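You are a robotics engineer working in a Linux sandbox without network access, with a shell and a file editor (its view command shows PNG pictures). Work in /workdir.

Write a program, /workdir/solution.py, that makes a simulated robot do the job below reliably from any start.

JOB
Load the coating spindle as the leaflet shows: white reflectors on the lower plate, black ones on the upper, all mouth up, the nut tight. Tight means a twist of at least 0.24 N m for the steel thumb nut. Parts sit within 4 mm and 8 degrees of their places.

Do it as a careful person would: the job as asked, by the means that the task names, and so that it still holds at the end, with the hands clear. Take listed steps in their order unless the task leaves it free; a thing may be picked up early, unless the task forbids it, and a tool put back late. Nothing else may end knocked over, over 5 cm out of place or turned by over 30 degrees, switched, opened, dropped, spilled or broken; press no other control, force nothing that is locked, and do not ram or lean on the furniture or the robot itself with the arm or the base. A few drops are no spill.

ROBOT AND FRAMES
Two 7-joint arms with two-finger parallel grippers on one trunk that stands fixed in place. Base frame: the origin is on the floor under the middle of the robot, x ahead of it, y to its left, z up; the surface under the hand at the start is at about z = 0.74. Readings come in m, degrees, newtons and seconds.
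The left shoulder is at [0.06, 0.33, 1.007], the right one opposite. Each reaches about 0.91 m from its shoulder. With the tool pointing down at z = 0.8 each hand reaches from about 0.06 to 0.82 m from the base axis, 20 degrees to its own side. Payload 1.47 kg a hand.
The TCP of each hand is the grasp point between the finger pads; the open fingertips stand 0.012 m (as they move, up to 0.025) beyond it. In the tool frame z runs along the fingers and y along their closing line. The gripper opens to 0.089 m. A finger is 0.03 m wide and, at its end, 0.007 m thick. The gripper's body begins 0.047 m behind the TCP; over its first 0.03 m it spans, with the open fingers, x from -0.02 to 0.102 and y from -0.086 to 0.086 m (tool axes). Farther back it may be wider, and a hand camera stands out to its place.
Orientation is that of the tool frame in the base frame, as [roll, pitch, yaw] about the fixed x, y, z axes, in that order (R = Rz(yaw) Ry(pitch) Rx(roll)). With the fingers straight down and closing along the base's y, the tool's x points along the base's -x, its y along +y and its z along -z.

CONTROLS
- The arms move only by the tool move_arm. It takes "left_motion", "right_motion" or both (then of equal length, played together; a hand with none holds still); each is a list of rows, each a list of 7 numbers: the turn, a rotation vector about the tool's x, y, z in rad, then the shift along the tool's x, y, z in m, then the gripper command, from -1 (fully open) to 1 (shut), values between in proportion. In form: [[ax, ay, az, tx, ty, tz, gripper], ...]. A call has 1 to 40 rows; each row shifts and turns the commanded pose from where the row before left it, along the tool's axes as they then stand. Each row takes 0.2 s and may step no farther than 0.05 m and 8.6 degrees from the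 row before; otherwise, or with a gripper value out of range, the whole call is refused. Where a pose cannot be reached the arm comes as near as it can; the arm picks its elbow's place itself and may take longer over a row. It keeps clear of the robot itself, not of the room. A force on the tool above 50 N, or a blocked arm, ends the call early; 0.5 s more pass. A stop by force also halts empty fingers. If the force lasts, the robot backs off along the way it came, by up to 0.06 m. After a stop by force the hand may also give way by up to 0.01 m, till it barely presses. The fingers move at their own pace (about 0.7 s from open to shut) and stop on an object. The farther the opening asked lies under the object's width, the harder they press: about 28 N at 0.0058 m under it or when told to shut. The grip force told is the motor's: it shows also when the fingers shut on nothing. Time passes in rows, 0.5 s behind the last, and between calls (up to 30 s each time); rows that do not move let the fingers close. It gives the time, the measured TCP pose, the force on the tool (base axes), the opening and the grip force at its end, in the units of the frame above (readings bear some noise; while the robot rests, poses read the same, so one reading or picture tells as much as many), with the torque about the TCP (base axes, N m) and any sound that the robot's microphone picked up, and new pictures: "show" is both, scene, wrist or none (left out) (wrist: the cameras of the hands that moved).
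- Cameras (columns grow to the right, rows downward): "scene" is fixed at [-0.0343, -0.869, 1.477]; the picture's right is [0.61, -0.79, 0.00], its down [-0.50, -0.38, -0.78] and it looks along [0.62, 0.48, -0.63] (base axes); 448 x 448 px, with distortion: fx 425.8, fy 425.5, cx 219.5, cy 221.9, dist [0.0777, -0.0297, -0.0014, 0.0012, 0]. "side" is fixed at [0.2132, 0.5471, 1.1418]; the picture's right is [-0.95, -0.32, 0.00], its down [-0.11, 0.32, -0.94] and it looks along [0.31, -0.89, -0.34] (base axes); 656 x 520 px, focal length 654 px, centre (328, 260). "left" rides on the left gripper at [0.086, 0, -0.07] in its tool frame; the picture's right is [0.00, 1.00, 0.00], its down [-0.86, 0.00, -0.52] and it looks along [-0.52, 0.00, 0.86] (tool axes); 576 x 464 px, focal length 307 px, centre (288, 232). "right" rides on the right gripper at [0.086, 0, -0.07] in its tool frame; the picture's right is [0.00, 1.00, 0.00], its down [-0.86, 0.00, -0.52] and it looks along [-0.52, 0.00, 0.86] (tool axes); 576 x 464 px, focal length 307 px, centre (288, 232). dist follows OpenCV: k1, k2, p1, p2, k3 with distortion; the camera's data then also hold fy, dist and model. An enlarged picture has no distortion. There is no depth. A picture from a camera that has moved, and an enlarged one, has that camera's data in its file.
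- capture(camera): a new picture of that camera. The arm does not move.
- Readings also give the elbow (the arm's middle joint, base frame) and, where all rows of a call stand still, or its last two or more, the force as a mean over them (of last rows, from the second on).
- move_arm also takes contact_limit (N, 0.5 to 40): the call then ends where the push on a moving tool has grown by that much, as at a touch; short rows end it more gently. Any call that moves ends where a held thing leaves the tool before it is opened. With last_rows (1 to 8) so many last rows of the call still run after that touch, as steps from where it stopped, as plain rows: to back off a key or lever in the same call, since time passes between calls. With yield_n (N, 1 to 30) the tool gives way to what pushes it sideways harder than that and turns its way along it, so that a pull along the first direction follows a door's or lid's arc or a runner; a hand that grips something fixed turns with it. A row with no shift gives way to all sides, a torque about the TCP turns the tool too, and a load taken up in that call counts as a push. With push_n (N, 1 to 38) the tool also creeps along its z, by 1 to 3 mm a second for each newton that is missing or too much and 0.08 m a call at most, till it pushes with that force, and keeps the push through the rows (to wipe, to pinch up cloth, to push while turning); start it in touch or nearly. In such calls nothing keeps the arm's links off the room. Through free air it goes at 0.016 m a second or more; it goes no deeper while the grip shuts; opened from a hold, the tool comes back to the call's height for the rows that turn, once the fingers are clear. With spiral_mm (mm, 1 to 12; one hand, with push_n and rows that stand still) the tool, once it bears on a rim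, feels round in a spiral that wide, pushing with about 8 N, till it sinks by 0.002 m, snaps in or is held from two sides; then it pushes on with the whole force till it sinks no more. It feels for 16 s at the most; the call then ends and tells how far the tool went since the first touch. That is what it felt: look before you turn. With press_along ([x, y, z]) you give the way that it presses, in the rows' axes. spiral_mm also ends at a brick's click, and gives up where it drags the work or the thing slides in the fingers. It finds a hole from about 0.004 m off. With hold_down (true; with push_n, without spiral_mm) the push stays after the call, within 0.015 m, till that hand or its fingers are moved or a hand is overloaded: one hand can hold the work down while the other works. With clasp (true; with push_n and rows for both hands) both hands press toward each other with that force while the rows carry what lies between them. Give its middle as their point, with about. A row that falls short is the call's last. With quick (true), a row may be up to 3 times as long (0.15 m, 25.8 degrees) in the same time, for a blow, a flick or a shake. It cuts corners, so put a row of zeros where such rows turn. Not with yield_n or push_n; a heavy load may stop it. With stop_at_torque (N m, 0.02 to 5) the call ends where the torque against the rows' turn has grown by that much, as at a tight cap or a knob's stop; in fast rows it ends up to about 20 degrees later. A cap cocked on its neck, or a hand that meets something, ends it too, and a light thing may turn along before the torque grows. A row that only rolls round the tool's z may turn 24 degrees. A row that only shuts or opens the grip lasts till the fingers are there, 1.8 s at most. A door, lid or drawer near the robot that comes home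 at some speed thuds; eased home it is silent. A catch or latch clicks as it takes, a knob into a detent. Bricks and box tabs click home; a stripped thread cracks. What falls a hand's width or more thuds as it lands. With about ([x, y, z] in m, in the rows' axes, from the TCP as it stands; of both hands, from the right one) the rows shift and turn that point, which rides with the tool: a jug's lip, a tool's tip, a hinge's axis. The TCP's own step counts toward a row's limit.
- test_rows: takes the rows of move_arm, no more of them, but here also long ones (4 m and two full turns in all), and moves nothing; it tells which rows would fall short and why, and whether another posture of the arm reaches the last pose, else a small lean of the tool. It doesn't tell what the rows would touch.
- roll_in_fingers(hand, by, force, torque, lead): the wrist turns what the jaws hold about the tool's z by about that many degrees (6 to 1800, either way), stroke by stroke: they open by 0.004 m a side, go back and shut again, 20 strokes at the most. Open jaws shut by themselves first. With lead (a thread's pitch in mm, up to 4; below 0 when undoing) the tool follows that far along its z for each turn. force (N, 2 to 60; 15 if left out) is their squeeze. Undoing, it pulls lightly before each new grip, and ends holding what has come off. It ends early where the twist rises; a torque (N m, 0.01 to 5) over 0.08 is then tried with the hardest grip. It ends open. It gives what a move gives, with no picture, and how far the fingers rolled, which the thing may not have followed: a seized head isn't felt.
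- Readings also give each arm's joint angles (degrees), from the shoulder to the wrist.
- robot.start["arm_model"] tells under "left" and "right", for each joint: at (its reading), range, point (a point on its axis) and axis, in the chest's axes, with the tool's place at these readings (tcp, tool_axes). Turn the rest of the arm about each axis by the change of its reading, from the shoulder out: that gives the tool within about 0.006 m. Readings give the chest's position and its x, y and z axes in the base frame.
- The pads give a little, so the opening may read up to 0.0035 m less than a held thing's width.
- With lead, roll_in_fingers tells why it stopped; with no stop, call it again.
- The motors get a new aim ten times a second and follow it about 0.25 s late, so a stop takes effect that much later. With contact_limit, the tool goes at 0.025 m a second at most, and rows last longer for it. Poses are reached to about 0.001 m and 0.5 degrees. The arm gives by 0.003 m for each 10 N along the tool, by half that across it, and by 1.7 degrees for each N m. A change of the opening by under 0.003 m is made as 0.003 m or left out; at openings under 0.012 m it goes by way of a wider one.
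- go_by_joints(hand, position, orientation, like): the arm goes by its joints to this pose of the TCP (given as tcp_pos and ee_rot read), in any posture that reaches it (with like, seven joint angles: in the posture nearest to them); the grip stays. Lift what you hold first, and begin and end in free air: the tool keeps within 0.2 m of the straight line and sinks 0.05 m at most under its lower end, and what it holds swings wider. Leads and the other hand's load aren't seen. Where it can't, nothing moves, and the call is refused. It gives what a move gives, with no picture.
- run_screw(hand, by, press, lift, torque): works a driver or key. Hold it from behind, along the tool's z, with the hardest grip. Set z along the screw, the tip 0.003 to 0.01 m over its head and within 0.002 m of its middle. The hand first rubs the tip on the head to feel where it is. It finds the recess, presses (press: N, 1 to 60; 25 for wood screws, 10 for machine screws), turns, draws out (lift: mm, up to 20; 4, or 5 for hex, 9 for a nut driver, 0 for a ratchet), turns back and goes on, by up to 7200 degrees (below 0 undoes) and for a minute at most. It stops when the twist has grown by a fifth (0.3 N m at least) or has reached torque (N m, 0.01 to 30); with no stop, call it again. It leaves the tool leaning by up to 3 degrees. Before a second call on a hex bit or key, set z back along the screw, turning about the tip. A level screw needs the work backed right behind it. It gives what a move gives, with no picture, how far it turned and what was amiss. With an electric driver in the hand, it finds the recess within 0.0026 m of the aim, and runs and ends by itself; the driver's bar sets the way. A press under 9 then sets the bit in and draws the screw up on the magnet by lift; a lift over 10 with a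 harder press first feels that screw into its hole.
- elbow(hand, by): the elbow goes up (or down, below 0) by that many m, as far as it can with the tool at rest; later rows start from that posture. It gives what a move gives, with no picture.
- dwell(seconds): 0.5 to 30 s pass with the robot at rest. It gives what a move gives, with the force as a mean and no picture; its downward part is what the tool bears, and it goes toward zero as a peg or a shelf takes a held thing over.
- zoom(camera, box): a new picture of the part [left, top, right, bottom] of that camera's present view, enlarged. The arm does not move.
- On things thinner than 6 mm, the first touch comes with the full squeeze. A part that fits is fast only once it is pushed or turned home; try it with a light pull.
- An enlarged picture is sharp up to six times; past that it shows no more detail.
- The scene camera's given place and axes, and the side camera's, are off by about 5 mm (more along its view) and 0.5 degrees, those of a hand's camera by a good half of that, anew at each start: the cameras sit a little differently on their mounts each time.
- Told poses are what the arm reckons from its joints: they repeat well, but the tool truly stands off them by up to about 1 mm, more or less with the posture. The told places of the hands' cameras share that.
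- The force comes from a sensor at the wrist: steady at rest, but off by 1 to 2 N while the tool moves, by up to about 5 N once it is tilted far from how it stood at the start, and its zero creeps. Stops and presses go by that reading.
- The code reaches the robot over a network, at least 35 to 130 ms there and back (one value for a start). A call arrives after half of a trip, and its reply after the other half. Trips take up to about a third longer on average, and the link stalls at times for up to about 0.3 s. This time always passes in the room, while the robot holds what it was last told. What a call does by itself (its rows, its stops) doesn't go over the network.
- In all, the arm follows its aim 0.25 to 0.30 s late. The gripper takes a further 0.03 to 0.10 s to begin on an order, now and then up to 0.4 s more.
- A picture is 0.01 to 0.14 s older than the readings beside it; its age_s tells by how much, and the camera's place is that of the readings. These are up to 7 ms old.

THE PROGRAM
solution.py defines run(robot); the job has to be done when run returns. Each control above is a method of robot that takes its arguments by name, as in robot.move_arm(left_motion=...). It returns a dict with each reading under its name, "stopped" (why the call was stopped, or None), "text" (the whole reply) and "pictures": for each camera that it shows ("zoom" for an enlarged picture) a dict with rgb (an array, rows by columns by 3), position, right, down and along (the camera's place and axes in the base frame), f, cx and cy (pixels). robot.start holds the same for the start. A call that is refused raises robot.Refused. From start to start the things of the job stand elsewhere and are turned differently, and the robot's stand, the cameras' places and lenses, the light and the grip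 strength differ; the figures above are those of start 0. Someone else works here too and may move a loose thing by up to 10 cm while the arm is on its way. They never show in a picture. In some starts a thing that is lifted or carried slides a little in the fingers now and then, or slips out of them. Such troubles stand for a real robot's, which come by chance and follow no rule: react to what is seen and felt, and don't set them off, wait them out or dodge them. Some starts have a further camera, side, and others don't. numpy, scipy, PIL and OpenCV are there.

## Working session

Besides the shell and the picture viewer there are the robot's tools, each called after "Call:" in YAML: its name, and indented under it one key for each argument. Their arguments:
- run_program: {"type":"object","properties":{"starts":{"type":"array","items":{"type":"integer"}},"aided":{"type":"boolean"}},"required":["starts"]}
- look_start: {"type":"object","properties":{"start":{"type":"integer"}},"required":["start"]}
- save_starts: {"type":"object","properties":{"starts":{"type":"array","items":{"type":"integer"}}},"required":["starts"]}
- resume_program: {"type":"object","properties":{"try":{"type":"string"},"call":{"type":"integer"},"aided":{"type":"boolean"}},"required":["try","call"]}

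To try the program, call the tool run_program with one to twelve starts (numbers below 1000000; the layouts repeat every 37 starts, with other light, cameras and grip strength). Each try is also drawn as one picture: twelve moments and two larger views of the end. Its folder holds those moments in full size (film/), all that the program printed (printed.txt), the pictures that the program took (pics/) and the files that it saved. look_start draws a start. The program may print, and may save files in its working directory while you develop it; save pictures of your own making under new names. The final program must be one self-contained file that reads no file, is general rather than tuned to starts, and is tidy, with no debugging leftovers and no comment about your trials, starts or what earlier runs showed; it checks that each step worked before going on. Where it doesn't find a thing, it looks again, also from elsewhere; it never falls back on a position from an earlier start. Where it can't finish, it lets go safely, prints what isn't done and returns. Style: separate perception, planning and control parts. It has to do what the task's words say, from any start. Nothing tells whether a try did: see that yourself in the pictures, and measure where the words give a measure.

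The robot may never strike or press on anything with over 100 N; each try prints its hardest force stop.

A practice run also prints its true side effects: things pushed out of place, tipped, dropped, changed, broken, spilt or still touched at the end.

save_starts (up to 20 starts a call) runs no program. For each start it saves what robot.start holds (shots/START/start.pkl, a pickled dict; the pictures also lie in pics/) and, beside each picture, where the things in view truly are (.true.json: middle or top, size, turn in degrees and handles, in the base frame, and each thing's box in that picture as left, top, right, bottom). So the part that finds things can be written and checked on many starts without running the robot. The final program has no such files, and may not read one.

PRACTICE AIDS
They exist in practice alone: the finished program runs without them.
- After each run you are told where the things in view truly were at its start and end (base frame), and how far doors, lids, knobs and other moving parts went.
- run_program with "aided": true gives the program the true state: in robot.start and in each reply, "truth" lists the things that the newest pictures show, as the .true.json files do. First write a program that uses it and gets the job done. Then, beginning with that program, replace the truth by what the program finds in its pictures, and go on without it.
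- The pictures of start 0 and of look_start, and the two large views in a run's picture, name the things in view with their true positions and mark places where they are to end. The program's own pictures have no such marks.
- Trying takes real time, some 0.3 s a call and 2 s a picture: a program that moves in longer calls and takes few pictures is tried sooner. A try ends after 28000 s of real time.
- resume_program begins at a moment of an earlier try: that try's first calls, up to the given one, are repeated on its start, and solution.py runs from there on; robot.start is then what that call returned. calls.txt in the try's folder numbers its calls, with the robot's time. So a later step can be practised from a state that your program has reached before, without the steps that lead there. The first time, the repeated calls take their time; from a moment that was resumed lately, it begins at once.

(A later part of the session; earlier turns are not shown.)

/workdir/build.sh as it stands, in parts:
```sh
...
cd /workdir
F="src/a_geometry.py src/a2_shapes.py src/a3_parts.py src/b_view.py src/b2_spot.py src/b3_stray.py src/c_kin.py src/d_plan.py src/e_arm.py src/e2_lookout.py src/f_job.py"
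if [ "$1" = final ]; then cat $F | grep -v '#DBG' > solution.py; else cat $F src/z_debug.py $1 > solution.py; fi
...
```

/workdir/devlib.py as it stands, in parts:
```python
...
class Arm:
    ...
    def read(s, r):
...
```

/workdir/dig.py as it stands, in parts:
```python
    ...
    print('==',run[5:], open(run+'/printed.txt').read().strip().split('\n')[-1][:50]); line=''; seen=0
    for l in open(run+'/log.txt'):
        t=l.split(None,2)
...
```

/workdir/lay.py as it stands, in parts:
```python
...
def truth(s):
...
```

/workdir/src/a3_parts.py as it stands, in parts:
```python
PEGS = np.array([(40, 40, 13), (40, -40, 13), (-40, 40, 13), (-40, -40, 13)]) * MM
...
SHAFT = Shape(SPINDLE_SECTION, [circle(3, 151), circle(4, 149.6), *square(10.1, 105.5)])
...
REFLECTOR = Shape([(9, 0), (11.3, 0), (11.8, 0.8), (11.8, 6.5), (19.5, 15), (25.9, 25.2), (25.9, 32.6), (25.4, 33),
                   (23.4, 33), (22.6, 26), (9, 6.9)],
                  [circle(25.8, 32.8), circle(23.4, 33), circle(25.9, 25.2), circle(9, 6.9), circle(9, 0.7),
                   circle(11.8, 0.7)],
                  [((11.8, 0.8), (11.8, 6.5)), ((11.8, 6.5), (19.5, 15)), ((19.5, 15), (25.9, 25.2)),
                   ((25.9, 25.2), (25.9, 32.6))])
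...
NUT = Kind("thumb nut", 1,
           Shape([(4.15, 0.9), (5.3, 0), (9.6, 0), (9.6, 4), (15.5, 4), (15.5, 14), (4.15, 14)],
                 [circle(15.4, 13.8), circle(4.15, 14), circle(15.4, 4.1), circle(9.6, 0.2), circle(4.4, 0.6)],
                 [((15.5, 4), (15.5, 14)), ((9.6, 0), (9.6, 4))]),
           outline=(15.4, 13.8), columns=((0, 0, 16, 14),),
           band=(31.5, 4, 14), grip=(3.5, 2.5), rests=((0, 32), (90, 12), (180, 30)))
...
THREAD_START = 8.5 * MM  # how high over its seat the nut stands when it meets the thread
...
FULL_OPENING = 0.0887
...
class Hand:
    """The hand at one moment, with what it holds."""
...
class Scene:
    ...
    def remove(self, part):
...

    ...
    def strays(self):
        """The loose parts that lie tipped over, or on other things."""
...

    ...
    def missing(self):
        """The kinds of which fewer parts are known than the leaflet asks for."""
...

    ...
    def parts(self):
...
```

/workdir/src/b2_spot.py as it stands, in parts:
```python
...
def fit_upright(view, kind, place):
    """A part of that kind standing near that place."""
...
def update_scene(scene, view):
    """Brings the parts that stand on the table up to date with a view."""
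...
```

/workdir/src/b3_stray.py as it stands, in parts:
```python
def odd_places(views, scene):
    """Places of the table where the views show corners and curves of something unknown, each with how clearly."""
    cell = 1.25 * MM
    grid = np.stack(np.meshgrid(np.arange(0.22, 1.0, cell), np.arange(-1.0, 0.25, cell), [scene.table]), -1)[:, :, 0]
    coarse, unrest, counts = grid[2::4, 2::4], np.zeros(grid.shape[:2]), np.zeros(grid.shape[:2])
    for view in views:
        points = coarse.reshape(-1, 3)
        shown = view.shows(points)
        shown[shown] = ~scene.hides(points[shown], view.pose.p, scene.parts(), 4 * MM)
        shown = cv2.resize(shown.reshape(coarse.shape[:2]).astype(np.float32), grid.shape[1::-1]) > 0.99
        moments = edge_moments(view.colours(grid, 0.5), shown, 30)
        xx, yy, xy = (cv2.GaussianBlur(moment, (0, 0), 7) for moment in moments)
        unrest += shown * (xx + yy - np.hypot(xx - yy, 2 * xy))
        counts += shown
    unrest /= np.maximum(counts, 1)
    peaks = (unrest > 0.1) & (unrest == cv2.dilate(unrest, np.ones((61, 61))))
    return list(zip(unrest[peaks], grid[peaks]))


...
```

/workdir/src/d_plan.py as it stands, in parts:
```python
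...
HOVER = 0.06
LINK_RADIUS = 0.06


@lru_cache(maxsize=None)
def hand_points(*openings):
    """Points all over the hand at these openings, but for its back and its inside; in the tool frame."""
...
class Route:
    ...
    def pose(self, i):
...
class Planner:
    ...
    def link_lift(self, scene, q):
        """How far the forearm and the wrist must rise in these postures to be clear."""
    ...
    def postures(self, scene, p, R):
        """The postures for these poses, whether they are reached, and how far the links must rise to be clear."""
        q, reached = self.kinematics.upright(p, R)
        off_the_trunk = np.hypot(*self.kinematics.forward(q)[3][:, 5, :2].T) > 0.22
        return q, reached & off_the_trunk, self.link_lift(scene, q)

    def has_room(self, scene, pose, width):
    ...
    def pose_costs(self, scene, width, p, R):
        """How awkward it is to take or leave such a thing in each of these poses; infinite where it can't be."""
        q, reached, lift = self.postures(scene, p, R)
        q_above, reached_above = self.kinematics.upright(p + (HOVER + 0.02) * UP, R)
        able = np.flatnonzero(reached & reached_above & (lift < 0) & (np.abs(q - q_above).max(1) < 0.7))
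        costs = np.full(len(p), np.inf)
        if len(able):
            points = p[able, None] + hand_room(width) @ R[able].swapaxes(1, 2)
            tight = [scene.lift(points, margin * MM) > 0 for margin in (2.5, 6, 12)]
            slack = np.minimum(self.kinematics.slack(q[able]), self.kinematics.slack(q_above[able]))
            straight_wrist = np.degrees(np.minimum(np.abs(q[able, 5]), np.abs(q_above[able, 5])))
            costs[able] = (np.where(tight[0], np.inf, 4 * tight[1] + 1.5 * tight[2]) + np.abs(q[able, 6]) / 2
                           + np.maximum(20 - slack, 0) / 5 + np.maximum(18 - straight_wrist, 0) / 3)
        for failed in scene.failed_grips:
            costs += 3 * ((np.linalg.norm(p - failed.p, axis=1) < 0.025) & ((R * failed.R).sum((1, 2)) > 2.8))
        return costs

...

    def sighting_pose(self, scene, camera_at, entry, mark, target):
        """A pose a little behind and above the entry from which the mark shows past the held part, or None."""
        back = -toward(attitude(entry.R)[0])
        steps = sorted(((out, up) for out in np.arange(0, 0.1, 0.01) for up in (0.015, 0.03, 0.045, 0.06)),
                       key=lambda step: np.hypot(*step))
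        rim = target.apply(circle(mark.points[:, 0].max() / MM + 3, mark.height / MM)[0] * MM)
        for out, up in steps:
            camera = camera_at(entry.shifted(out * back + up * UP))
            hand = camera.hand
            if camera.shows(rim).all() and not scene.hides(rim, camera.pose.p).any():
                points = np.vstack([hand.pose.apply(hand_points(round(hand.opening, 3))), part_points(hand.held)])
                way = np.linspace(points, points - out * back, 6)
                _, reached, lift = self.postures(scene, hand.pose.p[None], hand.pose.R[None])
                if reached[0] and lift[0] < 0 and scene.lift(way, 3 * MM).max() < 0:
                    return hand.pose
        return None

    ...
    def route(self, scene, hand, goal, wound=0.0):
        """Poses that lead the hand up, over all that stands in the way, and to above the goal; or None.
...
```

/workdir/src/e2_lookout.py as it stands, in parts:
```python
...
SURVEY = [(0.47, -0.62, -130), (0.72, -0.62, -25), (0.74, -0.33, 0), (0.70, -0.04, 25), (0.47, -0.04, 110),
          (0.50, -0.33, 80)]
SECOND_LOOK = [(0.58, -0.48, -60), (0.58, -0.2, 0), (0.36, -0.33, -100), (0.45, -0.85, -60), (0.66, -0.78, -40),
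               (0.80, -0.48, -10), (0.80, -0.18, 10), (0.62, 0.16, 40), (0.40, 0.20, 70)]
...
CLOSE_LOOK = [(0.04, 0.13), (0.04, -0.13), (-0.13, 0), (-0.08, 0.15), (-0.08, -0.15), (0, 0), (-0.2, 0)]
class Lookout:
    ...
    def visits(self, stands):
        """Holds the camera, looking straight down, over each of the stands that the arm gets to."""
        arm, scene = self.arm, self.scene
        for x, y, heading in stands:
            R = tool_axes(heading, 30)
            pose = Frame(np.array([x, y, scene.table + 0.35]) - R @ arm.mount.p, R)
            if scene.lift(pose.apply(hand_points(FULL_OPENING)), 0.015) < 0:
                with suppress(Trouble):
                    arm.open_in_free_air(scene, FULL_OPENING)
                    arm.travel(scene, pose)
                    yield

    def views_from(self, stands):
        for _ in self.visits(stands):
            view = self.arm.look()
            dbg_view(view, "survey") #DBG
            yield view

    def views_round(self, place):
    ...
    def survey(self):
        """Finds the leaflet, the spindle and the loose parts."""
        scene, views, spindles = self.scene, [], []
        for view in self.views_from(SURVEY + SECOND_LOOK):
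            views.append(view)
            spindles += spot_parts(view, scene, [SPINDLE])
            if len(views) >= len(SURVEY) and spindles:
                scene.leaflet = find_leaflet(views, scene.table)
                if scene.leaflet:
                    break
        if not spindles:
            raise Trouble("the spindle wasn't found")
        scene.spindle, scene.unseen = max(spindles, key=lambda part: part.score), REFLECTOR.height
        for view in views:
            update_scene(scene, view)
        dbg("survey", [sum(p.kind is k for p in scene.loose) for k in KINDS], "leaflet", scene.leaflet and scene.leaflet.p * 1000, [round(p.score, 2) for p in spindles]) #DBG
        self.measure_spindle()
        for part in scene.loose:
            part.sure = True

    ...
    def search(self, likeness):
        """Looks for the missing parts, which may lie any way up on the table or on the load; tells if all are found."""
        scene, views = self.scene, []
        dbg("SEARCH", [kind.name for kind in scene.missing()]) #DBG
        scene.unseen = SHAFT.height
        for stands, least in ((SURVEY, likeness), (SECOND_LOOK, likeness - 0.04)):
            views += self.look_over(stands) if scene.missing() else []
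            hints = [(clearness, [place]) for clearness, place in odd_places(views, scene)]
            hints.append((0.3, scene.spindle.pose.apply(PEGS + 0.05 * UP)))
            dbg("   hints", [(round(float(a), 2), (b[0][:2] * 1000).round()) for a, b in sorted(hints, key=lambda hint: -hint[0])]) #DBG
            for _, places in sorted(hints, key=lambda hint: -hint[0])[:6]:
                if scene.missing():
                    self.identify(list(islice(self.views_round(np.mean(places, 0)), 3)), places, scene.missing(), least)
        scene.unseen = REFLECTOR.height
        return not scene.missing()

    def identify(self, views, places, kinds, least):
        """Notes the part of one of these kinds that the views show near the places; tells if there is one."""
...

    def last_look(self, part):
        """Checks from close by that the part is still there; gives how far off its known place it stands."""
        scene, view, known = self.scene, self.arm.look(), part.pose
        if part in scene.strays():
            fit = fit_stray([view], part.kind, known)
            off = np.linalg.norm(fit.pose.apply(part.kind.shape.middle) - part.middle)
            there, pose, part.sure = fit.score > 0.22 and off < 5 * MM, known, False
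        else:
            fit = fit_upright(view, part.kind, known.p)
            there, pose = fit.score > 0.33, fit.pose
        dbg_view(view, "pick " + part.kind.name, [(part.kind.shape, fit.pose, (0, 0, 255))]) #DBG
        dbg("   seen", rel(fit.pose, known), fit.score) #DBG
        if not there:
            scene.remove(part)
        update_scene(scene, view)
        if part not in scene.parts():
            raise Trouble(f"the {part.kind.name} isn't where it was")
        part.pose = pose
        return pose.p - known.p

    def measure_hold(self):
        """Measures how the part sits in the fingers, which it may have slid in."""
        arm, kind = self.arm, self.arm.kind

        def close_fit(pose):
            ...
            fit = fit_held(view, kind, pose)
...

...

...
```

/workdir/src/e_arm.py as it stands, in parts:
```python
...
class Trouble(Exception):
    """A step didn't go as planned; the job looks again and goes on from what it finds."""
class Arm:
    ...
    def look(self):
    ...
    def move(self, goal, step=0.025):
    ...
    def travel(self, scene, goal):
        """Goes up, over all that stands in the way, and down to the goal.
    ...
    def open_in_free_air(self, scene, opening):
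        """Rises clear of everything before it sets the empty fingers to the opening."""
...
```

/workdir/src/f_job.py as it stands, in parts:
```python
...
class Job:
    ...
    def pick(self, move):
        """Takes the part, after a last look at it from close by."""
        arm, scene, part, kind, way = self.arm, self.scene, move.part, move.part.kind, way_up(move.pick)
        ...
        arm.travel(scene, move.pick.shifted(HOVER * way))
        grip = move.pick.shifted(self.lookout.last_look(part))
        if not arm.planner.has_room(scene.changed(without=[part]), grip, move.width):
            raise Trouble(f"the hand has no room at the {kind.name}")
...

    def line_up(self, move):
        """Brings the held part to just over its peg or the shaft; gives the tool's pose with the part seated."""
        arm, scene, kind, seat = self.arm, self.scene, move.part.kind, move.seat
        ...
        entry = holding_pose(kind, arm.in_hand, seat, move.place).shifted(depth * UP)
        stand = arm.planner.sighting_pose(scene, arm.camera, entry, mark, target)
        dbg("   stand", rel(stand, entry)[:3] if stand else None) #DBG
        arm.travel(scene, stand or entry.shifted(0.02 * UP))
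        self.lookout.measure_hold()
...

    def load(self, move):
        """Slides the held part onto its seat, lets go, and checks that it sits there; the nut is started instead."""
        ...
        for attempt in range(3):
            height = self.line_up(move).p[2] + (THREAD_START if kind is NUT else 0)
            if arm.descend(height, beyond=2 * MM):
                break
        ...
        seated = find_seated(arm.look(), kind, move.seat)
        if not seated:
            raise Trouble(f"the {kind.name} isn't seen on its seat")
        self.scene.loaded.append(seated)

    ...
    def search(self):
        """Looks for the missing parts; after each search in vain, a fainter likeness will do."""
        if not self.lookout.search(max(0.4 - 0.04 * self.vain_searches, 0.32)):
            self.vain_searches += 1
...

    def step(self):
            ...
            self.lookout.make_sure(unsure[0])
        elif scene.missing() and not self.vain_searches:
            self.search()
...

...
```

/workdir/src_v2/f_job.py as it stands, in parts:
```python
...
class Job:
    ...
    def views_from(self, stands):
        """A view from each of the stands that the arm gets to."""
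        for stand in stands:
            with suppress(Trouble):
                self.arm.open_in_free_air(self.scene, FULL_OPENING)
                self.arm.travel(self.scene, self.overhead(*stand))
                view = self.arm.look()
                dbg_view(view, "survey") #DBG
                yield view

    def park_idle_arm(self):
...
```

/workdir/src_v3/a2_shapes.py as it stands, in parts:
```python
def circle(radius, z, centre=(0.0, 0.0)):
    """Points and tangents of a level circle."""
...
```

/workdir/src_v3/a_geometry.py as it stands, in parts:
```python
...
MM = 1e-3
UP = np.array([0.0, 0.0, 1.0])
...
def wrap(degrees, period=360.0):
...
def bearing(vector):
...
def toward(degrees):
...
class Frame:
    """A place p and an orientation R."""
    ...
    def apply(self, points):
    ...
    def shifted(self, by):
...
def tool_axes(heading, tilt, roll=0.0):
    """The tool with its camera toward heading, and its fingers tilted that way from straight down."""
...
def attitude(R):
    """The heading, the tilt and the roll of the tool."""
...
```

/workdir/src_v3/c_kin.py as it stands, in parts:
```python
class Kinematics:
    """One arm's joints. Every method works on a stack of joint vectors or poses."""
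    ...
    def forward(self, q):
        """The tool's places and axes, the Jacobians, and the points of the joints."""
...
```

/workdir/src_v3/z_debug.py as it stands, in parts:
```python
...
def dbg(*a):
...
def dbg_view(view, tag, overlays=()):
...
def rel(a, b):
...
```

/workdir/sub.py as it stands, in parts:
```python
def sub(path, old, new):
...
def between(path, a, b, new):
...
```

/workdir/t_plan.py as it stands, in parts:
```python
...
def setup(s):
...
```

```bash
cd /workdir; ls runs | tail -15; ls runs/025_start3 | head -20; ls runs/025_start3/film; cat mont.py; cat t_plan.py; cat lay.py
```

```text
023_start20
023_start6
024_start2
024_start22
024_start25
024_start27
024_start29
024_start31
024_start35
024_start5
025_start13
025_start16
025_start25
025_start3
025_start8
calls.txt
film
film.png
log.txt
pics
printed.txt
solution.py
state.txt
v001.pkl
v001_survey.jpg
v002.pkl
v002_survey.jpg
v003.pkl
v003_survey.jpg
v004.pkl
v004_survey.jpg
v005.pkl
v005_survey.jpg
v006.pkl
v006_survey.jpg
00_0s.png
01_66s.png
02_134s.png
03_197s.png
04_312s.png
05_479s.png
06_730s.png
07_955s.png
08_1178s.png
09_1378s.png
10_1697s.png
11_1992s.png
import sys,glob
from PIL import Image, ImageDraw
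def mont(fs,cols,out='m.png',size=None,rot=False):
    ims=[Image.open(f).convert('RGB') for f in fs]
    w,h=size or (max(i.width for i in ims),max(i.height for i in ims))
    W=Image.new('RGB',(w*cols,h*((len(ims)+cols-1)//cols)))
    for i,m in enumerate(ims):
        if rot: m=m.rotate(180)
        m.thumbnail((w,h)); ImageDraw.Draw(m).text((3,3),fs[i].split('/')[-1],fill=(255,255,0)); W.paste(m,(w*(i%cols),h*(i//cols)))
    W.save(out)
if __name__=="__main__":
    cols=int(sys.argv[1]); w=int(sys.argv[2]); mont(sys.argv[3:],cols,size=(w,int(w*464/576)) if w else None)
import pickle,sys,time,lay
for f in "a_geometry a2_shapes a3_parts b_view b2_spot b3_stray c_kin d_plan".split(): exec(open(f'/workdir/src/{f}.py').read())
np.set_printoptions(precision=2,suppress=True,linewidth=170)
NAME={'spindle':'coating spindle','tier plate':'tier plate','brass spacer':'brass spacer','white reflector':'white raw reflector','black reflector':'black raw reflector','shield disc':'shield disc','lot ring':'lot ring','thumb nut':'steel thumb nut'}
KIND={NAME[k.name]:k for k in KINDS}
def setup(s):
    T=lay.truth(s); st=pickle.load(open(f'shots/{s}/start.pkl','rb'))
    sc=Scene(0.74); sc.unseen=0.033
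    P=[Part(KIND[t['name']],Frame(np.r_[t['centre'][:2],0.74],turn('z',t['yaw']))) for t in T if t['name'] in KIND]
    sp=[p for p in P if p.kind is SPINDLE]
    if not sp:
        best=max([(min(p.distance(np.array([x,y,0]))-p.kind.shape.radius for p in P),x,y) for x in (0.61,0.66) for y in (-0.34,-0.39,-0.44)])
        sp=[Part(SPINDLE,Frame(np.array([best[1],best[2],0.74])))]; P+=sp
    sc.spindle=sp[0]; sc.loose=[p for p in P if p.kind is not SPINDLE]; sc.leaflet=Frame(sp[0].pose.p+[0.187,0,0])
    return sc,Planner(Kinematics(st,'right'))
if __name__=='__main__':
  for s in map(int,sys.argv[1:]):
    sc,pl=setup(s); t0=time.time()
    cur=Frame(np.array([0.5,-0.33,1.0]),tool_axes(0,30)); out=[]
    for i in range(25):
        if len(sc.loaded)==15: break
        m=pl.next_move(sc)
        if not m: out.append('FAIL '+sc.open_seats()[0].name); break
        k=m.part.kind
        a='' if pl.route(sc,Hand(cur,k.opening),m.pick.shifted(HOVER*UP)) else '!'
        sc=sc.changed(without=[m.part]); cur=m.place
        b='' if pl.has_room(sc,m.place,k.width) and pl.has_room(sc,m.pick,k.width) else '?'
        if m.seat: sc=sc.changed(loaded=[Part(k,m.seat)])
        else: q=m.place@m.pick.inverse()@m.part.pose; sc.loose=sc.loose+[Part(k,q)]
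        out.append(f"{'' if m.seat else 'R:'}{k.name.split()[0][:3]}{a}{attitude(m.pick.R)[1]:.0f}{b}({m.cost:.0f})")
    print(s,len(sc.parts()),f'{time.time()-t0:.0f}s',' '.join(out),flush=True)
  print(len(hand_points(NUT.width,NUT.opening)),len(hand_points(NUT.width)))
import json,glob,numpy as np,cv2
def truth(s):
    T={}
    for f in glob.glob(f'shots/{s}/pics/*.true.json'):
        for t in json.load(open(f))['things']:
            T[(t['name'],tuple(t['centre']))]=t
    return list(T.values())
if __name__=="__main__":
  W=np.full((5*290,8*230,3),200,np.uint8)
  from collections import defaultdict
  A=defaultdict(list)
  for s in range(37):
    T=truth(s); ox,oy=(s%8)*230,(s//8)*290
    print(s,len(T),[(t['name'],t['centre'],t['yaw'],t['size']) for t in T if t['name'] in('coating spindle','leaflet')], set((t['tilt'],t['foot_top_z'][0]) for t in T))
    for t in T:
        A[t['name']].append(t['centre'][:2]+t['size'])
        x,y=t['centre'][:2]; c={'tie':(90,90,90),'bra':(0,100,200),'whi':(255,255,255),'bla':(0,0,0),'shi':(0,150,0),'lot':(0,255,255),'ste':(0,0,255),'coa':(255,0,0),'lea':(255,0,255)}[t['name'][:3]]
        cv2.circle(W,(int(ox+(x-0.2)*270),int(oy+(0.2-y)*270)),int(min(t['size'][:2])/2*270),c,-1 if t['name']!='leaflet' else 1)
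    cv2.rectangle(W,(ox,oy),(ox+230,oy+290),(0,0,0)); cv2.putText(W,str(s),(ox+3,oy+15),0,0.5,(0,0,0))
  cv2.imwrite('m.png',W)
  for k,v in A.items():
    v=np.array(v); print(k,len(v),v.min(0),v.max(0), 'reachR',np.hypot(v[:,0]-.06,v[:,1]+.33).max().round(3))
```

```bash
cd /workdir; python3 mont.py 2 0 runs/025_start3/film/00_0s.png runs/025_start3/film/08_1178s.png runs/025_start16/film/00_0s.png runs/025_start8/film/00_0s.png; python3 -c "
from PIL import Image; print(Image.open('m.png').size)"
```

```text
(1280, 800)
```

View /workdir/m.png

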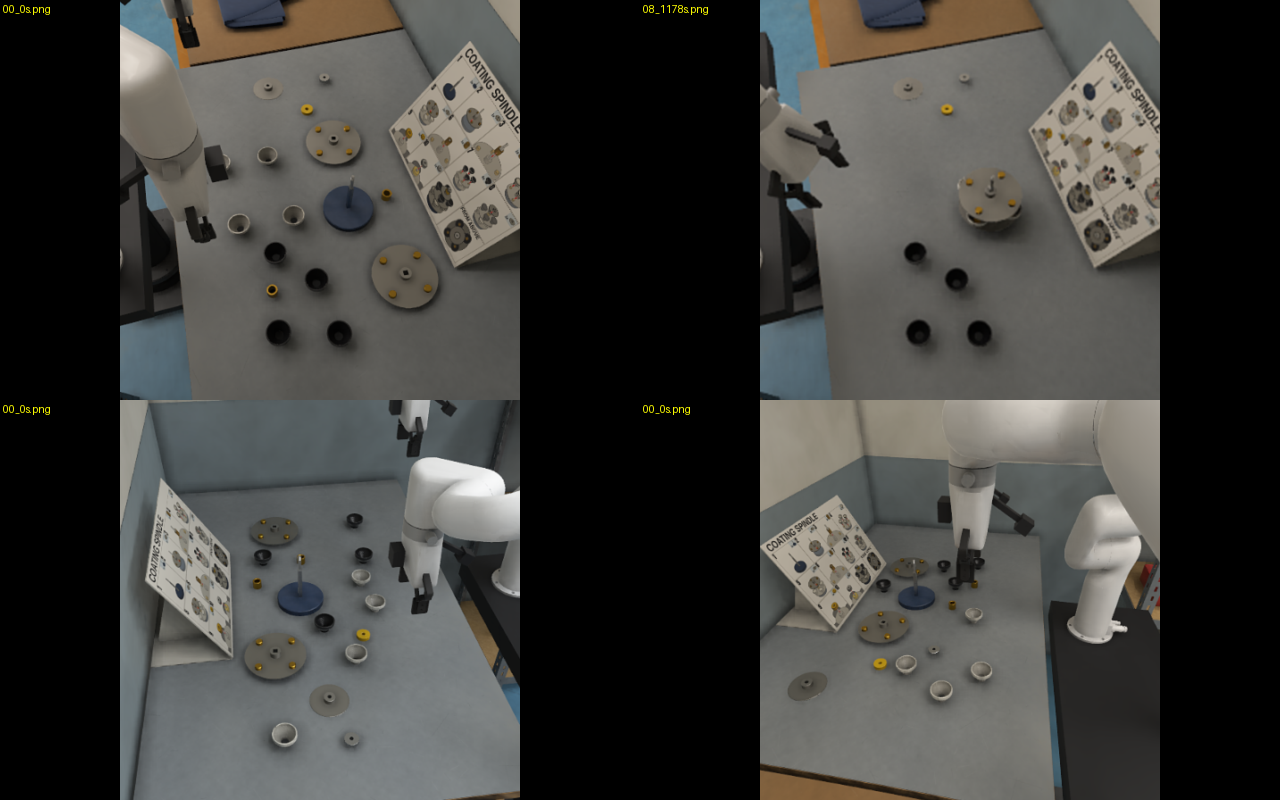

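```bash
cd /workdir; cat > t_elb.py <<'E'
import re,glob
from t_plan import *
import matplotlib
E
python3 -c "import matplotlib" 2>&1; cat > t_elb.py <<'E'
import re,glob
from t_plan import *
W=np.full((900,1400,3),255,np.uint8)
def px(p,o=0): return (int(o+350-(p[1]+0.33)*800),int(500-p[0]*800))
for run in sorted(glob.glob('runs/02[345]*')):
    s=int(run.split('start')[1]); st=pickle.load(open(f'shots/{s}/start.pkl','rb')); K=Kinematics(st,'right')
    Q=np.radians([[float(x) for x in re.search(r'leg \[(.*?)\]',l)[1].split()] for l in open(run+'/log.txt') if ' leg [' in l])
    J=K.forward(Q)[3]
    bad=run.endswith(('025_start3','025_start16'))
    print(run,len(Q),K.shoulder,J[:,3].min(0),J[:,3].max(0),J[:,5].min(0))
    for j in J:
        cv2.circle(W,px(j[3],700*bad),2,(0,0,255),-1); cv2.circle(W,px(j[5],700*bad),1,(255,0,0),-1)
for o in (0,700):
  for x in np.arange(-0.3,0.6,0.1): cv2.line(W,px((x,0.1),o),px((x,-0.75),o),(200,200,200)); cv2.putText(W,f'{x:.1f}',px((x,0.1),o),0,0.4,(0,0,0))
  for y in np.arange(-0.7,0.1,0.1): cv2.line(W,px((-.3,y),o),px((.6,y),o),(200,200,200)); cv2.putText(W,f'{y:.1f}',px((-.32,y),o),0,0.4,(0,0,0))
cv2.imwrite('m.png',W)
E
python3 t_elb.py
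```

```text
Traceback (most recent call last):
  File "<string>", line 1, in <module>
    import matplotlib
ModuleNotFoundError: No module named 'matplotlib'
runs/023_start20 64 [ 0.06 -0.33  1.01] [ 0.01 -0.45  1.06] [ 0.34 -0.17  1.3 ] [ 0.34 -0.63  0.97]
runs/023_start6 66 [ 0.06 -0.33  1.01] [ 0.01 -0.49  1.07] [ 0.32 -0.18  1.3 ] [ 0.32 -0.69  0.96]
runs/024_start2 76 [ 0.06 -0.33  1.01] [-0.22 -0.45  1.1 ] [ 0.31 -0.2   1.3 ] [ 0.12 -0.62  1.04]
runs/024_start22 75 [ 0.06 -0.33  1.01] [-0.05 -0.43  1.09] [ 0.33 -0.22  1.3 ] [ 0.27 -0.57  1.  ]
runs/024_start25 361 [ 0.06 -0.33  1.01] [ 0.01 -0.44  1.24] [ 0.24 -0.21  1.3 ] [ 0.29 -0.67  1.15]
runs/024_start27 91 [ 0.06 -0.33  1.01] [-0.23 -0.49  1.08] [ 0.32 -0.21  1.3 ] [ 0.12 -0.69  0.96]
runs/024_start29 74 [ 0.06 -0.33  1.01] [-0.07 -0.46  1.1 ] [ 0.31 -0.21  1.3 ] [ 0.23 -0.62  1.03]
runs/024_start31 240 [ 0.06 -0.33  1.01] [-0.23 -0.5   0.99] [ 0.29 -0.21  1.3 ] [ 0.07 -0.67  0.98]
runs/024_start35 78 [ 0.06 -0.33  1.01] [-0.12 -0.42  1.05] [ 0.35 -0.17  1.3 ] [ 0.21 -0.59  0.95]
runs/024_start5 65 [ 0.06 -0.33  1.01] [ 0.01 -0.41  1.16] [ 0.31 -0.19  1.3 ] [ 0.31 -0.53  0.96]
runs/025_start13 202 [ 0.06 -0.33  1.01] [-0.24 -0.44  0.96] [ 0.33 -0.09  1.3 ] [ 0.05 -0.66  0.95]
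runs/025_start16 265 [ 0.06 -0.33  1.01] [-0.23 -0.45  1.  ] [ 0.3  -0.06  1.3 ] [-0.01 -0.66  1.03]
runs/025_start25 145 [ 0.06 -0.33  1.01] [-0.23 -0.45  1.  ] [ 0.31 -0.06  1.3 ] [ 0.06 -0.66  1.02]
runs/025_start3 562 [ 0.06 -0.33  1.01] [-0.23 -0.44  1.  ] [ 0.34 -0.05  1.3 ] [-0.02 -0.73  1.03]
runs/025_start8 224 [ 0.06 -0.33  1.01] [-0.24 -0.44  1.01] [ 0.29 -0.2   1.3 ] [ 0.08 -0.66  1.05]
```

View /workdir/m.png

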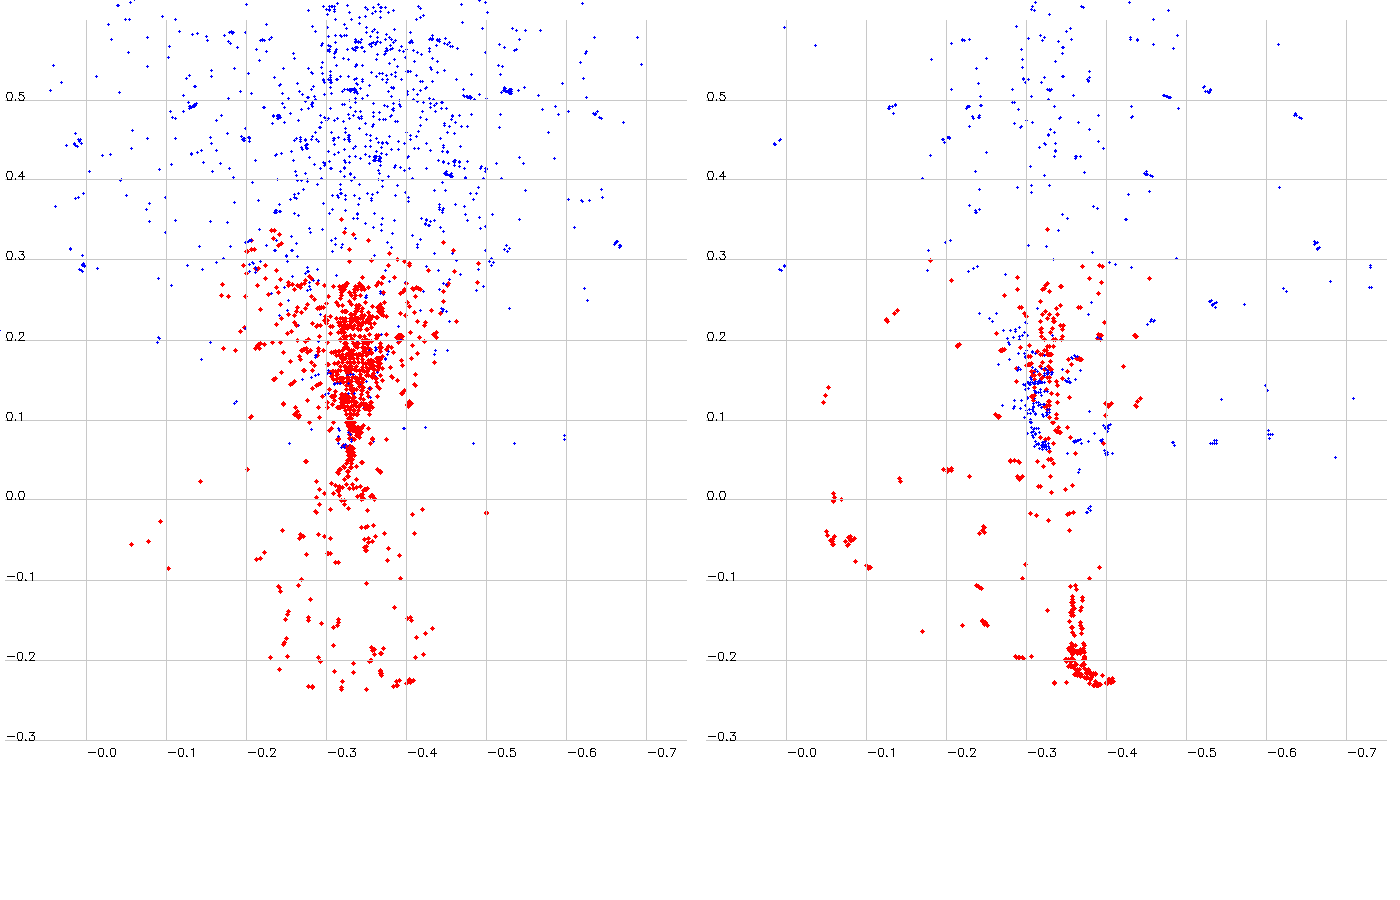

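```bash
cd /workdir; cat > t_mark.py <<'E'
import re,glob,numpy as np
from collections import defaultdict
np.set_printoptions(precision=2,suppress=True,linewidth=170)
D=defaultdict(list); S=defaultdict(list)
for run in sorted(glob.glob('runs/02[1345]*')):
    for l in open(run+'/log.txt'):
        if ' PICK ' in l: k=' '.join(l.split()[3:5])
        if re.search(r'#\d+\s+mark \[',l): D[k].append([float(x) for x in re.search(r'\[(.*?)\]',l)[1].split()][:2])
        m=re.search(r'#\d+\s+stand \[(.*?)\]',l)
        if m: S[k].append([float(x) for x in m[1].split()])
for k,v in D.items():
    n=np.linalg.norm(v,axis=1); s=np.array(S[k]); print(k,len(n),np.percentile(n,[50,75,90,100]),'stand',np.percentile(np.hypot(s[:,0],s[:,1]),[10,50,90]),np.percentile(s[:,2],[10,50,90]))
E
python3 t_mark.py
```

```text
brass spacer 36 [0.24 0.32 0.42 0.74] stand [ 0. 10. 20.] [15. 15. 15.]
white reflector 84 [0.9  1.32 1.84 2.55] stand [10. 20. 30.] [15. 15. 30.]
tier plate 18 [0.31 0.37 0.53 1.1 ] stand [90. 90. 90.] [15. 15. 15.]
black reflector 65 [0.86 1.49 2.06 2.52] stand [10. 20. 30.] [15. 30. 30.]
shield disc 14 [0.2  0.32 0.38 0.67] stand [40. 40. 45.] [22.5 30.  30. ]
lot ring 14 [0.14 0.3  0.33 0.44] stand [20. 20. 27.] [15. 15. 15.]
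thumb nut 14 [0.24 0.36 0.48 0.55] stand [10. 10. 10.] [15. 15. 15.]
```

```bash
cd /workdir; for r in runs/02[1345]*; do echo "$r $(grep -a 'TRUTH coating' $r/log.txt | cut -c1-70 | head -3 | tr '\n' ';') | $(grep -aE 'GONE|fingers missed|where it was' $r/log.txt | head -3 | cut -c1-75 | tr '\n' ';')"; done; python3 - <<'E'
import lay
for t in lay.truth(3):
    if t['name'] in ('coating spindle','leaflet','shield disc'): print(t)
E
```

```text
runs/021_start1  | 
runs/021_start12  | 
runs/021_start17  | 
runs/021_start19  | 
runs/021_start6  |   43.7 #22    GONE white reflector [670.66 -83.71 740.  ] 0.39;  57.1 #30    GONE thumb nut [ 677.42 -108.64  740.  ] 0.26;  63.0 #34 TROUBLE the fingers missed the tier plate;
runs/021_start7  | 
runs/023_start20  | 
runs/023_start6  |   20.8 #14    GONE brass spacer [ 576.22 -170.35  740.  ] 0.58;  20.8 #14    GONE lot ring [ 585.56 -179.35  740.  ] 0.31;  47.3 #22    GONE white reflector [670.56 -83.15 740.  ] 0.37;
runs/024_start2  |   96.6 #61 TROUBLE the fingers missed the brass spacer; 178.9 #115    GONE brass spacer [ 544.49 -192.58  740.  ] 0.07;
runs/024_start22  |  310.6 #213 TROUBLE the fingers missed the black reflector;
runs/024_start25  | 
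runs/024_start27  | 
runs/024_start29  |   45.4 #22    GONE white reflector [552.37 -82.56 740.  ] 0.37;  69.7 #34    GONE thumb nut [ 567.57 -109.39  740.  ] 0.23;
runs/024_start31  |  461.1 #294 TROUBLE the black reflector isn't where it was;
runs/024_start35  |   98.9 #58 TROUBLE the fingers missed the brass spacer; 116.1 #68 TROUBLE the brass spacer isn't where it was;
runs/024_start5  |   16.7 #14    GONE black reflector [ 495.48 -460.01  740.  ] 0.27;
runs/025_start13  |  135.8 #75    GONE thumb nut [ 371.64 -122.89  740.  ] 0.20; 180.0 #85 TROUBLE the brass spacer isn't where it was; 473.1 #264    GONE thumb nut [ 373.51 -121.39  740.  ] 0.26;
runs/025_start16  | 
runs/025_start25  |   73.9 #43    GONE brass spacer [ 768.66 -400.82  740.  ] 0.18;
runs/025_start3  |   17.1 #14    GONE thumb nut [546.52 120.21 740.  ] 0.33; 133.8 #74    GONE thumb nut [ 513.86 -163.89  740.  ] 0.27;1197.1 #728 TROUBLE the brass spacer isn't where it was;
runs/025_start8  |  358.9 #218 TROUBLE the white reflector isn't where it was; 647.0 #373    GONE black reflector [ 493.33 -477.43  740.  ] 0.52; 744.1 #426 TROUBLE the brass spacer isn't where it was;
{'name': 'shield disc', 'centre': [0.552, 0.113, 0.747], 'size': [0.09, 0.09, 0.014], 'yaw': 83.0, 'tilt': 0, 'foot_top_z': [0.74, 0.754], 'box': [348, 204, 405, 253]}
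```

```bash
cd /workdir; cat > p.py <<'E'
from sub import *
sub('src/d_plan.py','''        off_the_trunk = np.hypot(*self.kinematics.forward(q)[3][:, 5, :2].T) > 0.22
        return q, reached & off_the_trunk, self.link_lift(scene, q)
''','''        ahead = self.kinematics.forward(q)[3][..., 0] - self.kinematics.shoulder[0]
        in_front = (ahead[:, 3] > ELBOW_AHEAD) & (ahead[:, 5] > WRIST_AHEAD)
        return q, reached & in_front, self.link_lift(scene, q)
''')
sub('src/d_plan.py','''LINK_RADIUS = 0.06
''','''LINK_RADIUS = 0.06
ELBOW_AHEAD, WRIST_AHEAD = -0.08, 0.14  # of the shoulder, at least: the room behind the robot isn't seen
''')
sub('src/d_plan.py','''    def sighting_pose(self,''','''    def viewing_pose(self, scene, mount, x, y, heading):
        """A pose with about that heading in which the camera looks straight down on that place; or None."""
        R = tool_axes(heading + np.array([0, 45, -45, 90, -90, 135, -135]), 30)
        p = np.array([x, y, scene.table + 0.35]) - R @ mount.p
        q, reached, lift = self.postures(scene, p, R)
        clear = scene.lift(p[:, None] + hand_points(FULL_OPENING) @ R.swapaxes(1, 2), 0.015) < 0
        able = np.flatnonzero(reached & clear & (lift < 0))
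        return Frame(p[able[0]], R[able[0]]) if len(able) else None

    def sighting_pose(self,''')
sub('src/d_plan.py','q, reached, lift = self.postures(scene, p, R)\n        clear =','_, reached, lift = self.postures(scene, p, R)\n        clear =')
between('src/e2_lookout.py','        for x, y, heading in stands:\n','    def views_from','''        for stand in stands:
            if pose := arm.planner.viewing_pose(scene, arm.mount, *stand):
                with suppress(Trouble):
                    arm.open_in_free_air(scene, FULL_OPENING)
                    arm.travel(scene, pose)
                    yield

''')
sub('src/e2_lookout.py','''        scene, views, spindles = self.scene, [], []
''','''        scene, views, spindles = self.scene, [], []
        scene.spindle, scene.unseen = None, SHAFT.height
''')
between('src/e2_lookout.py','            hints = [(clearness, [place])','        scene.unseen = REFLECTOR.height\n        return not','''            hints = [(clearness, [place]) for clearness, place in odd_places(views, scene)[:5]]
            hints.append((0.3, scene.spindle.pose.apply(PEGS + 0.05 * UP)))
            dbg("   hints", [(round(float(a), 2), (b[0][:2] * 1000).round()) for a, b in sorted(hints, key=lambda hint: -hint[0])]) #DBG
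            for _, places in sorted(hints, key=lambda hint: -hint[0]):
                if scene.missing():
                    self.identify(list(islice(self.views_round(np.mean(places, 0)), 3)), places, scene.missing(), least)
''')
sub('src/b3_stray.py','''"""Places of the table where the views show corners and curves of something unknown, each with how clearly."""
    cell = 1.25 * MM
    grid = np.stack(np.meshgrid(np.arange(0.22, 1.0, cell), np.arange(-1.0, 0.25, cell), [scene.table]), -1)[:, :, 0]
''','''"""Places of the table where the views show corners and curves of something unknown, the clearest first."""
    cell, (x, y, _) = 1.25 * MM, scene.spindle.pose.p
    grid = np.stack(np.meshgrid(x + np.arange(-0.39, 0.3, cell), y + np.arange(-0.55, 0.55, cell), [scene.table]), -1)[:, :, 0]
''')
sub('src/b3_stray.py','    return list(zip(unrest[peaks], grid[peaks]))','    return sorted(zip(unrest[peaks], grid[peaks]), key=lambda hint: -hint[0])')
between('src/e2_lookout.py','    def last_look','    def measure_hold','''    def last_look(self, part):
        """Checks from close by that a standing part is still there; gives how far off its known place it stands."""
        scene, view, known = self.scene, self.arm.look(), part.pose
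        fit = fit_upright(view, part.kind, known.p)
        dbg_view(view, "pick " + part.kind.name, [(part.kind.shape, fit.pose, (0, 0, 255))]) #DBG
        dbg("   seen", rel(fit.pose, known), fit.score) #DBG
        if fit.score < 0.33:
            scene.remove(part)
        update_scene(scene, view)
        if part not in scene.parts():
            raise Trouble(f"the {part.kind.name} isn't where it was")
        part.pose = fit.pose
        return fit.pose.p - known.p

''')
sub('src/f_job.py','''        """Takes the part, after a last look at it from close by."""''','''        """Takes the part; one that stands upright is given a last look from close by."""''')
sub('src/f_job.py','''        grip = move.pick.shifted(self.lookout.last_look(part))
''','''        if part in scene.strays():
            grip, part.sure = move.pick, False
        else:
            grip = move.pick.shifted(self.lookout.last_look(part))
''')
sub('src/f_job.py','''    def line_up(self, move):
        """Brings the held part to just over its peg or the shaft; gives the tool's pose with the part seated."""''','''    def line_up(self, move, sighted):
        """Brings the held part to just over its peg or the shaft; gives the tool's pose with the part seated.

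        With sighted, it first looks past the part to measure where that peg or the shaft's tip stands.
        """''')
sub('src/f_job.py','stand = arm.planner.sighting_pose(scene, arm.camera, entry, mark, target)\n','stand = arm.planner.sighting_pose(scene, arm.camera, entry, mark, target) if sighted else None\n')
sub('src/f_job.py','stand or entry.shifted(0.02 * UP)','stand or entry.shifted(0.015 * UP)')
sub('src/f_job.py','''            height = self.line_up(move).p[2] + (THREAD_START if kind is NUT else 0)
''','''            goal = self.line_up(move, sighted=attempt > 0 or kind.shape is REFLECTOR)
            height = goal.p[2] + (THREAD_START if kind is NUT else 0)
''')
sub('src/f_job.py','''        if not seated:
            raise''','''        if not seated:
            self.surveyed = bool(self.scene.loaded)
            raise''')
sub('src/f_job.py','''        """Looks for the missing parts; after each search in vain, a fainter likeness will do."""
        if not self.lookout.search(max(0.4 - 0.04 * self.vain_searches, 0.32)):''','''        """Looks for the missing parts; after a search in vain, a fainter likeness will do."""
        if not self.lookout.search(0.37 if self.vain_searches else 0.42):''')
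sub('src/f_job.py','elif scene.missing() and not self.vain_searches:','elif scene.missing() and self.vain_searches < 2:')
E
python3 p.py; cat > t_view.py <<'E'
from t_plan import *
exec(open('src/e2_lookout.py').read().split('class Lookout')[0])
sc,pl=setup(3); mount=Frame(np.array([0.086,0,-0.07]))
for s in SURVEY+SECOND_LOOK:
    p=pl.viewing_pose(sc,mount,*s); print(s, p and round(attitude(p.R)[0]))
cur=Hand(pl.viewing_pose(sc,mount,*SURVEY[-1]),FULL_OPENING)
for x in (0.25,0.3,0.4,0.5,0.7,0.85):
  for y in (-0.85,-0.6,-0.33,-0.1,0.15):
    place=np.array([x,y,0.74]); radial=bearing(place-pl.kinematics.shoulder); out=[]
    for beyond,beside in CLOSE_LOOK:
        s=place+beyond*toward(radial)+beside*toward(radial+90); p=pl.viewing_pose(sc,mount,s[0],s[1],radial)
        out.append('   -' if not p else f"{wrap(attitude(p.R)[0]-radial):4.0f}"+('' if pl.route(sc,cur,p) else '!'))
    print(x,y,*out)
E
python3 t_view.py
```

```text
(0.47, -0.62, -130) -130
(0.72, -0.62, -25) -25
(0.74, -0.33, 0) 0
(0.7, -0.04, 25) 25
(0.47, -0.04, 110) 110
(0.5, -0.33, 80) 80
(0.58, -0.48, -60) -60
(0.58, -0.2, 0) 0
(0.36, -0.33, -100) -100
(0.45, -0.85, -60) -60
(0.66, -0.78, -40) -40
(0.8, -0.48, -10) -10
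(0.8, -0.18, 10) 10
(0.62, 0.16, 40) 40
(0.4, 0.2, 70) 70
0.25 -0.85   -0  -90  -45   -0 -135  -45  -90
0.25 -0.6  -45  -90 -135  -90 -135  -90    -
0.25 -0.33  -90   90    -    -    -    -    -
0.25 -0.1   90   90    -  135   90   90    -
0.25 0.15   90    0   45  135    0   45   90
0.3 -0.85    0  -45  -45    0  -90    0  -90
0.3 -0.6  -45  -90 -135  -90 -135  -90    -
0.3 -0.33  -90   90    -    -    -  135    -
0.3 -0.1   90   45  135  135   90   90    -
0.3 0.15   45    0   45   90    0   45   90
0.4 -0.85    0    0    0    0  -45    0  -45
0.4 -0.6    0    0  -90  -45  -90   45  135
0.4 -0.33  -45   45  135  -90   90   90    -
0.4 -0.1    0    0  135   90   45  -45  135
0.4 0.15    0    0   45   45    0    0   90
0.5 -0.85    0    0    0    0    0    0    0
0.5 -0.6    0    0   90   45  -45    0   90
0.5 -0.33    0    0   90  -45   45   45  135
0.5 -0.1    0    0   90   45   45    0   90
0.5 0.15    0    0    0    0    0    0    0
0.7 -0.85    -    -    0    0    0    0    0
0.7 -0.6    0    0    0    0    0    0    0
0.7 -0.33    0    0    0    0    0    0   45
0.7 -0.1    0    0    0    0    0    0    0
0.7 0.15    0    0    0    0    0    0    0
0.85 -0.85    -    -    0    -    -    -    0
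0.85 -0.6    -    -    0    0    0    0    0
0.85 -0.33    0    0    0    0    0    0    0
0.85 -0.1    -    -    0    0    0    0    0
0.85 0.15    -    -    0    -    -    -    0
```

```bash
cd /workdir; cat > t_top.py <<'E'
import pickle,numpy as np,cv2,lay
ims=[]
for s in range(37):
    st=pickle.load(open(f'shots/{s}/start.pkl','rb'))
    for name in ('scene','side'):
        P=st['pictures'].get(name)
        if P is None or P['along'][1]>-0.3 or len(ims)>=12: continue
        g=np.stack(np.meshgrid(np.arange(0.6,-1.4,-0.005),np.arange(1.2,-0.3,-0.005)),-1); X=np.dstack([g[...,1],g[...,0],0.74+0*g[...,0]])
        L=(X-P['position'])@np.c_[P['right'],P['down'],P['along']]; uv=L[...,:2]/np.maximum(L[...,2:],1e-3)*P['f']+[P['cx'],P['cy']]
        im=cv2.remap(np.asarray(P['rgb'])[...,::-1],uv.astype(np.float32),None,1).copy()
        for y in (-1.2,-1.1,-1.0,-0.9): u=int((0.6-y)/0.005); cv2.line(im,(u,200),(u,230),(0,0,255))
        for x in (1.0,0.2,0): v=int((1.2-x)/0.005); cv2.line(im,(0,v),(399,v),(0,255,0))
        sp=[t['centre'] for t in lay.truth(s) if t['name']=='coating spindle']
        cv2.putText(im,f'{s} {sp and sp[0][:2]}',(2,14),0,0.5,(0,255,255)); ims.append(im); break
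cv2.imwrite('m.png',np.vstack([np.hstack(ims[i:i+4]) for i in (0,4,8)]))
E
python3 t_top.py
```

```text
(no output)
```

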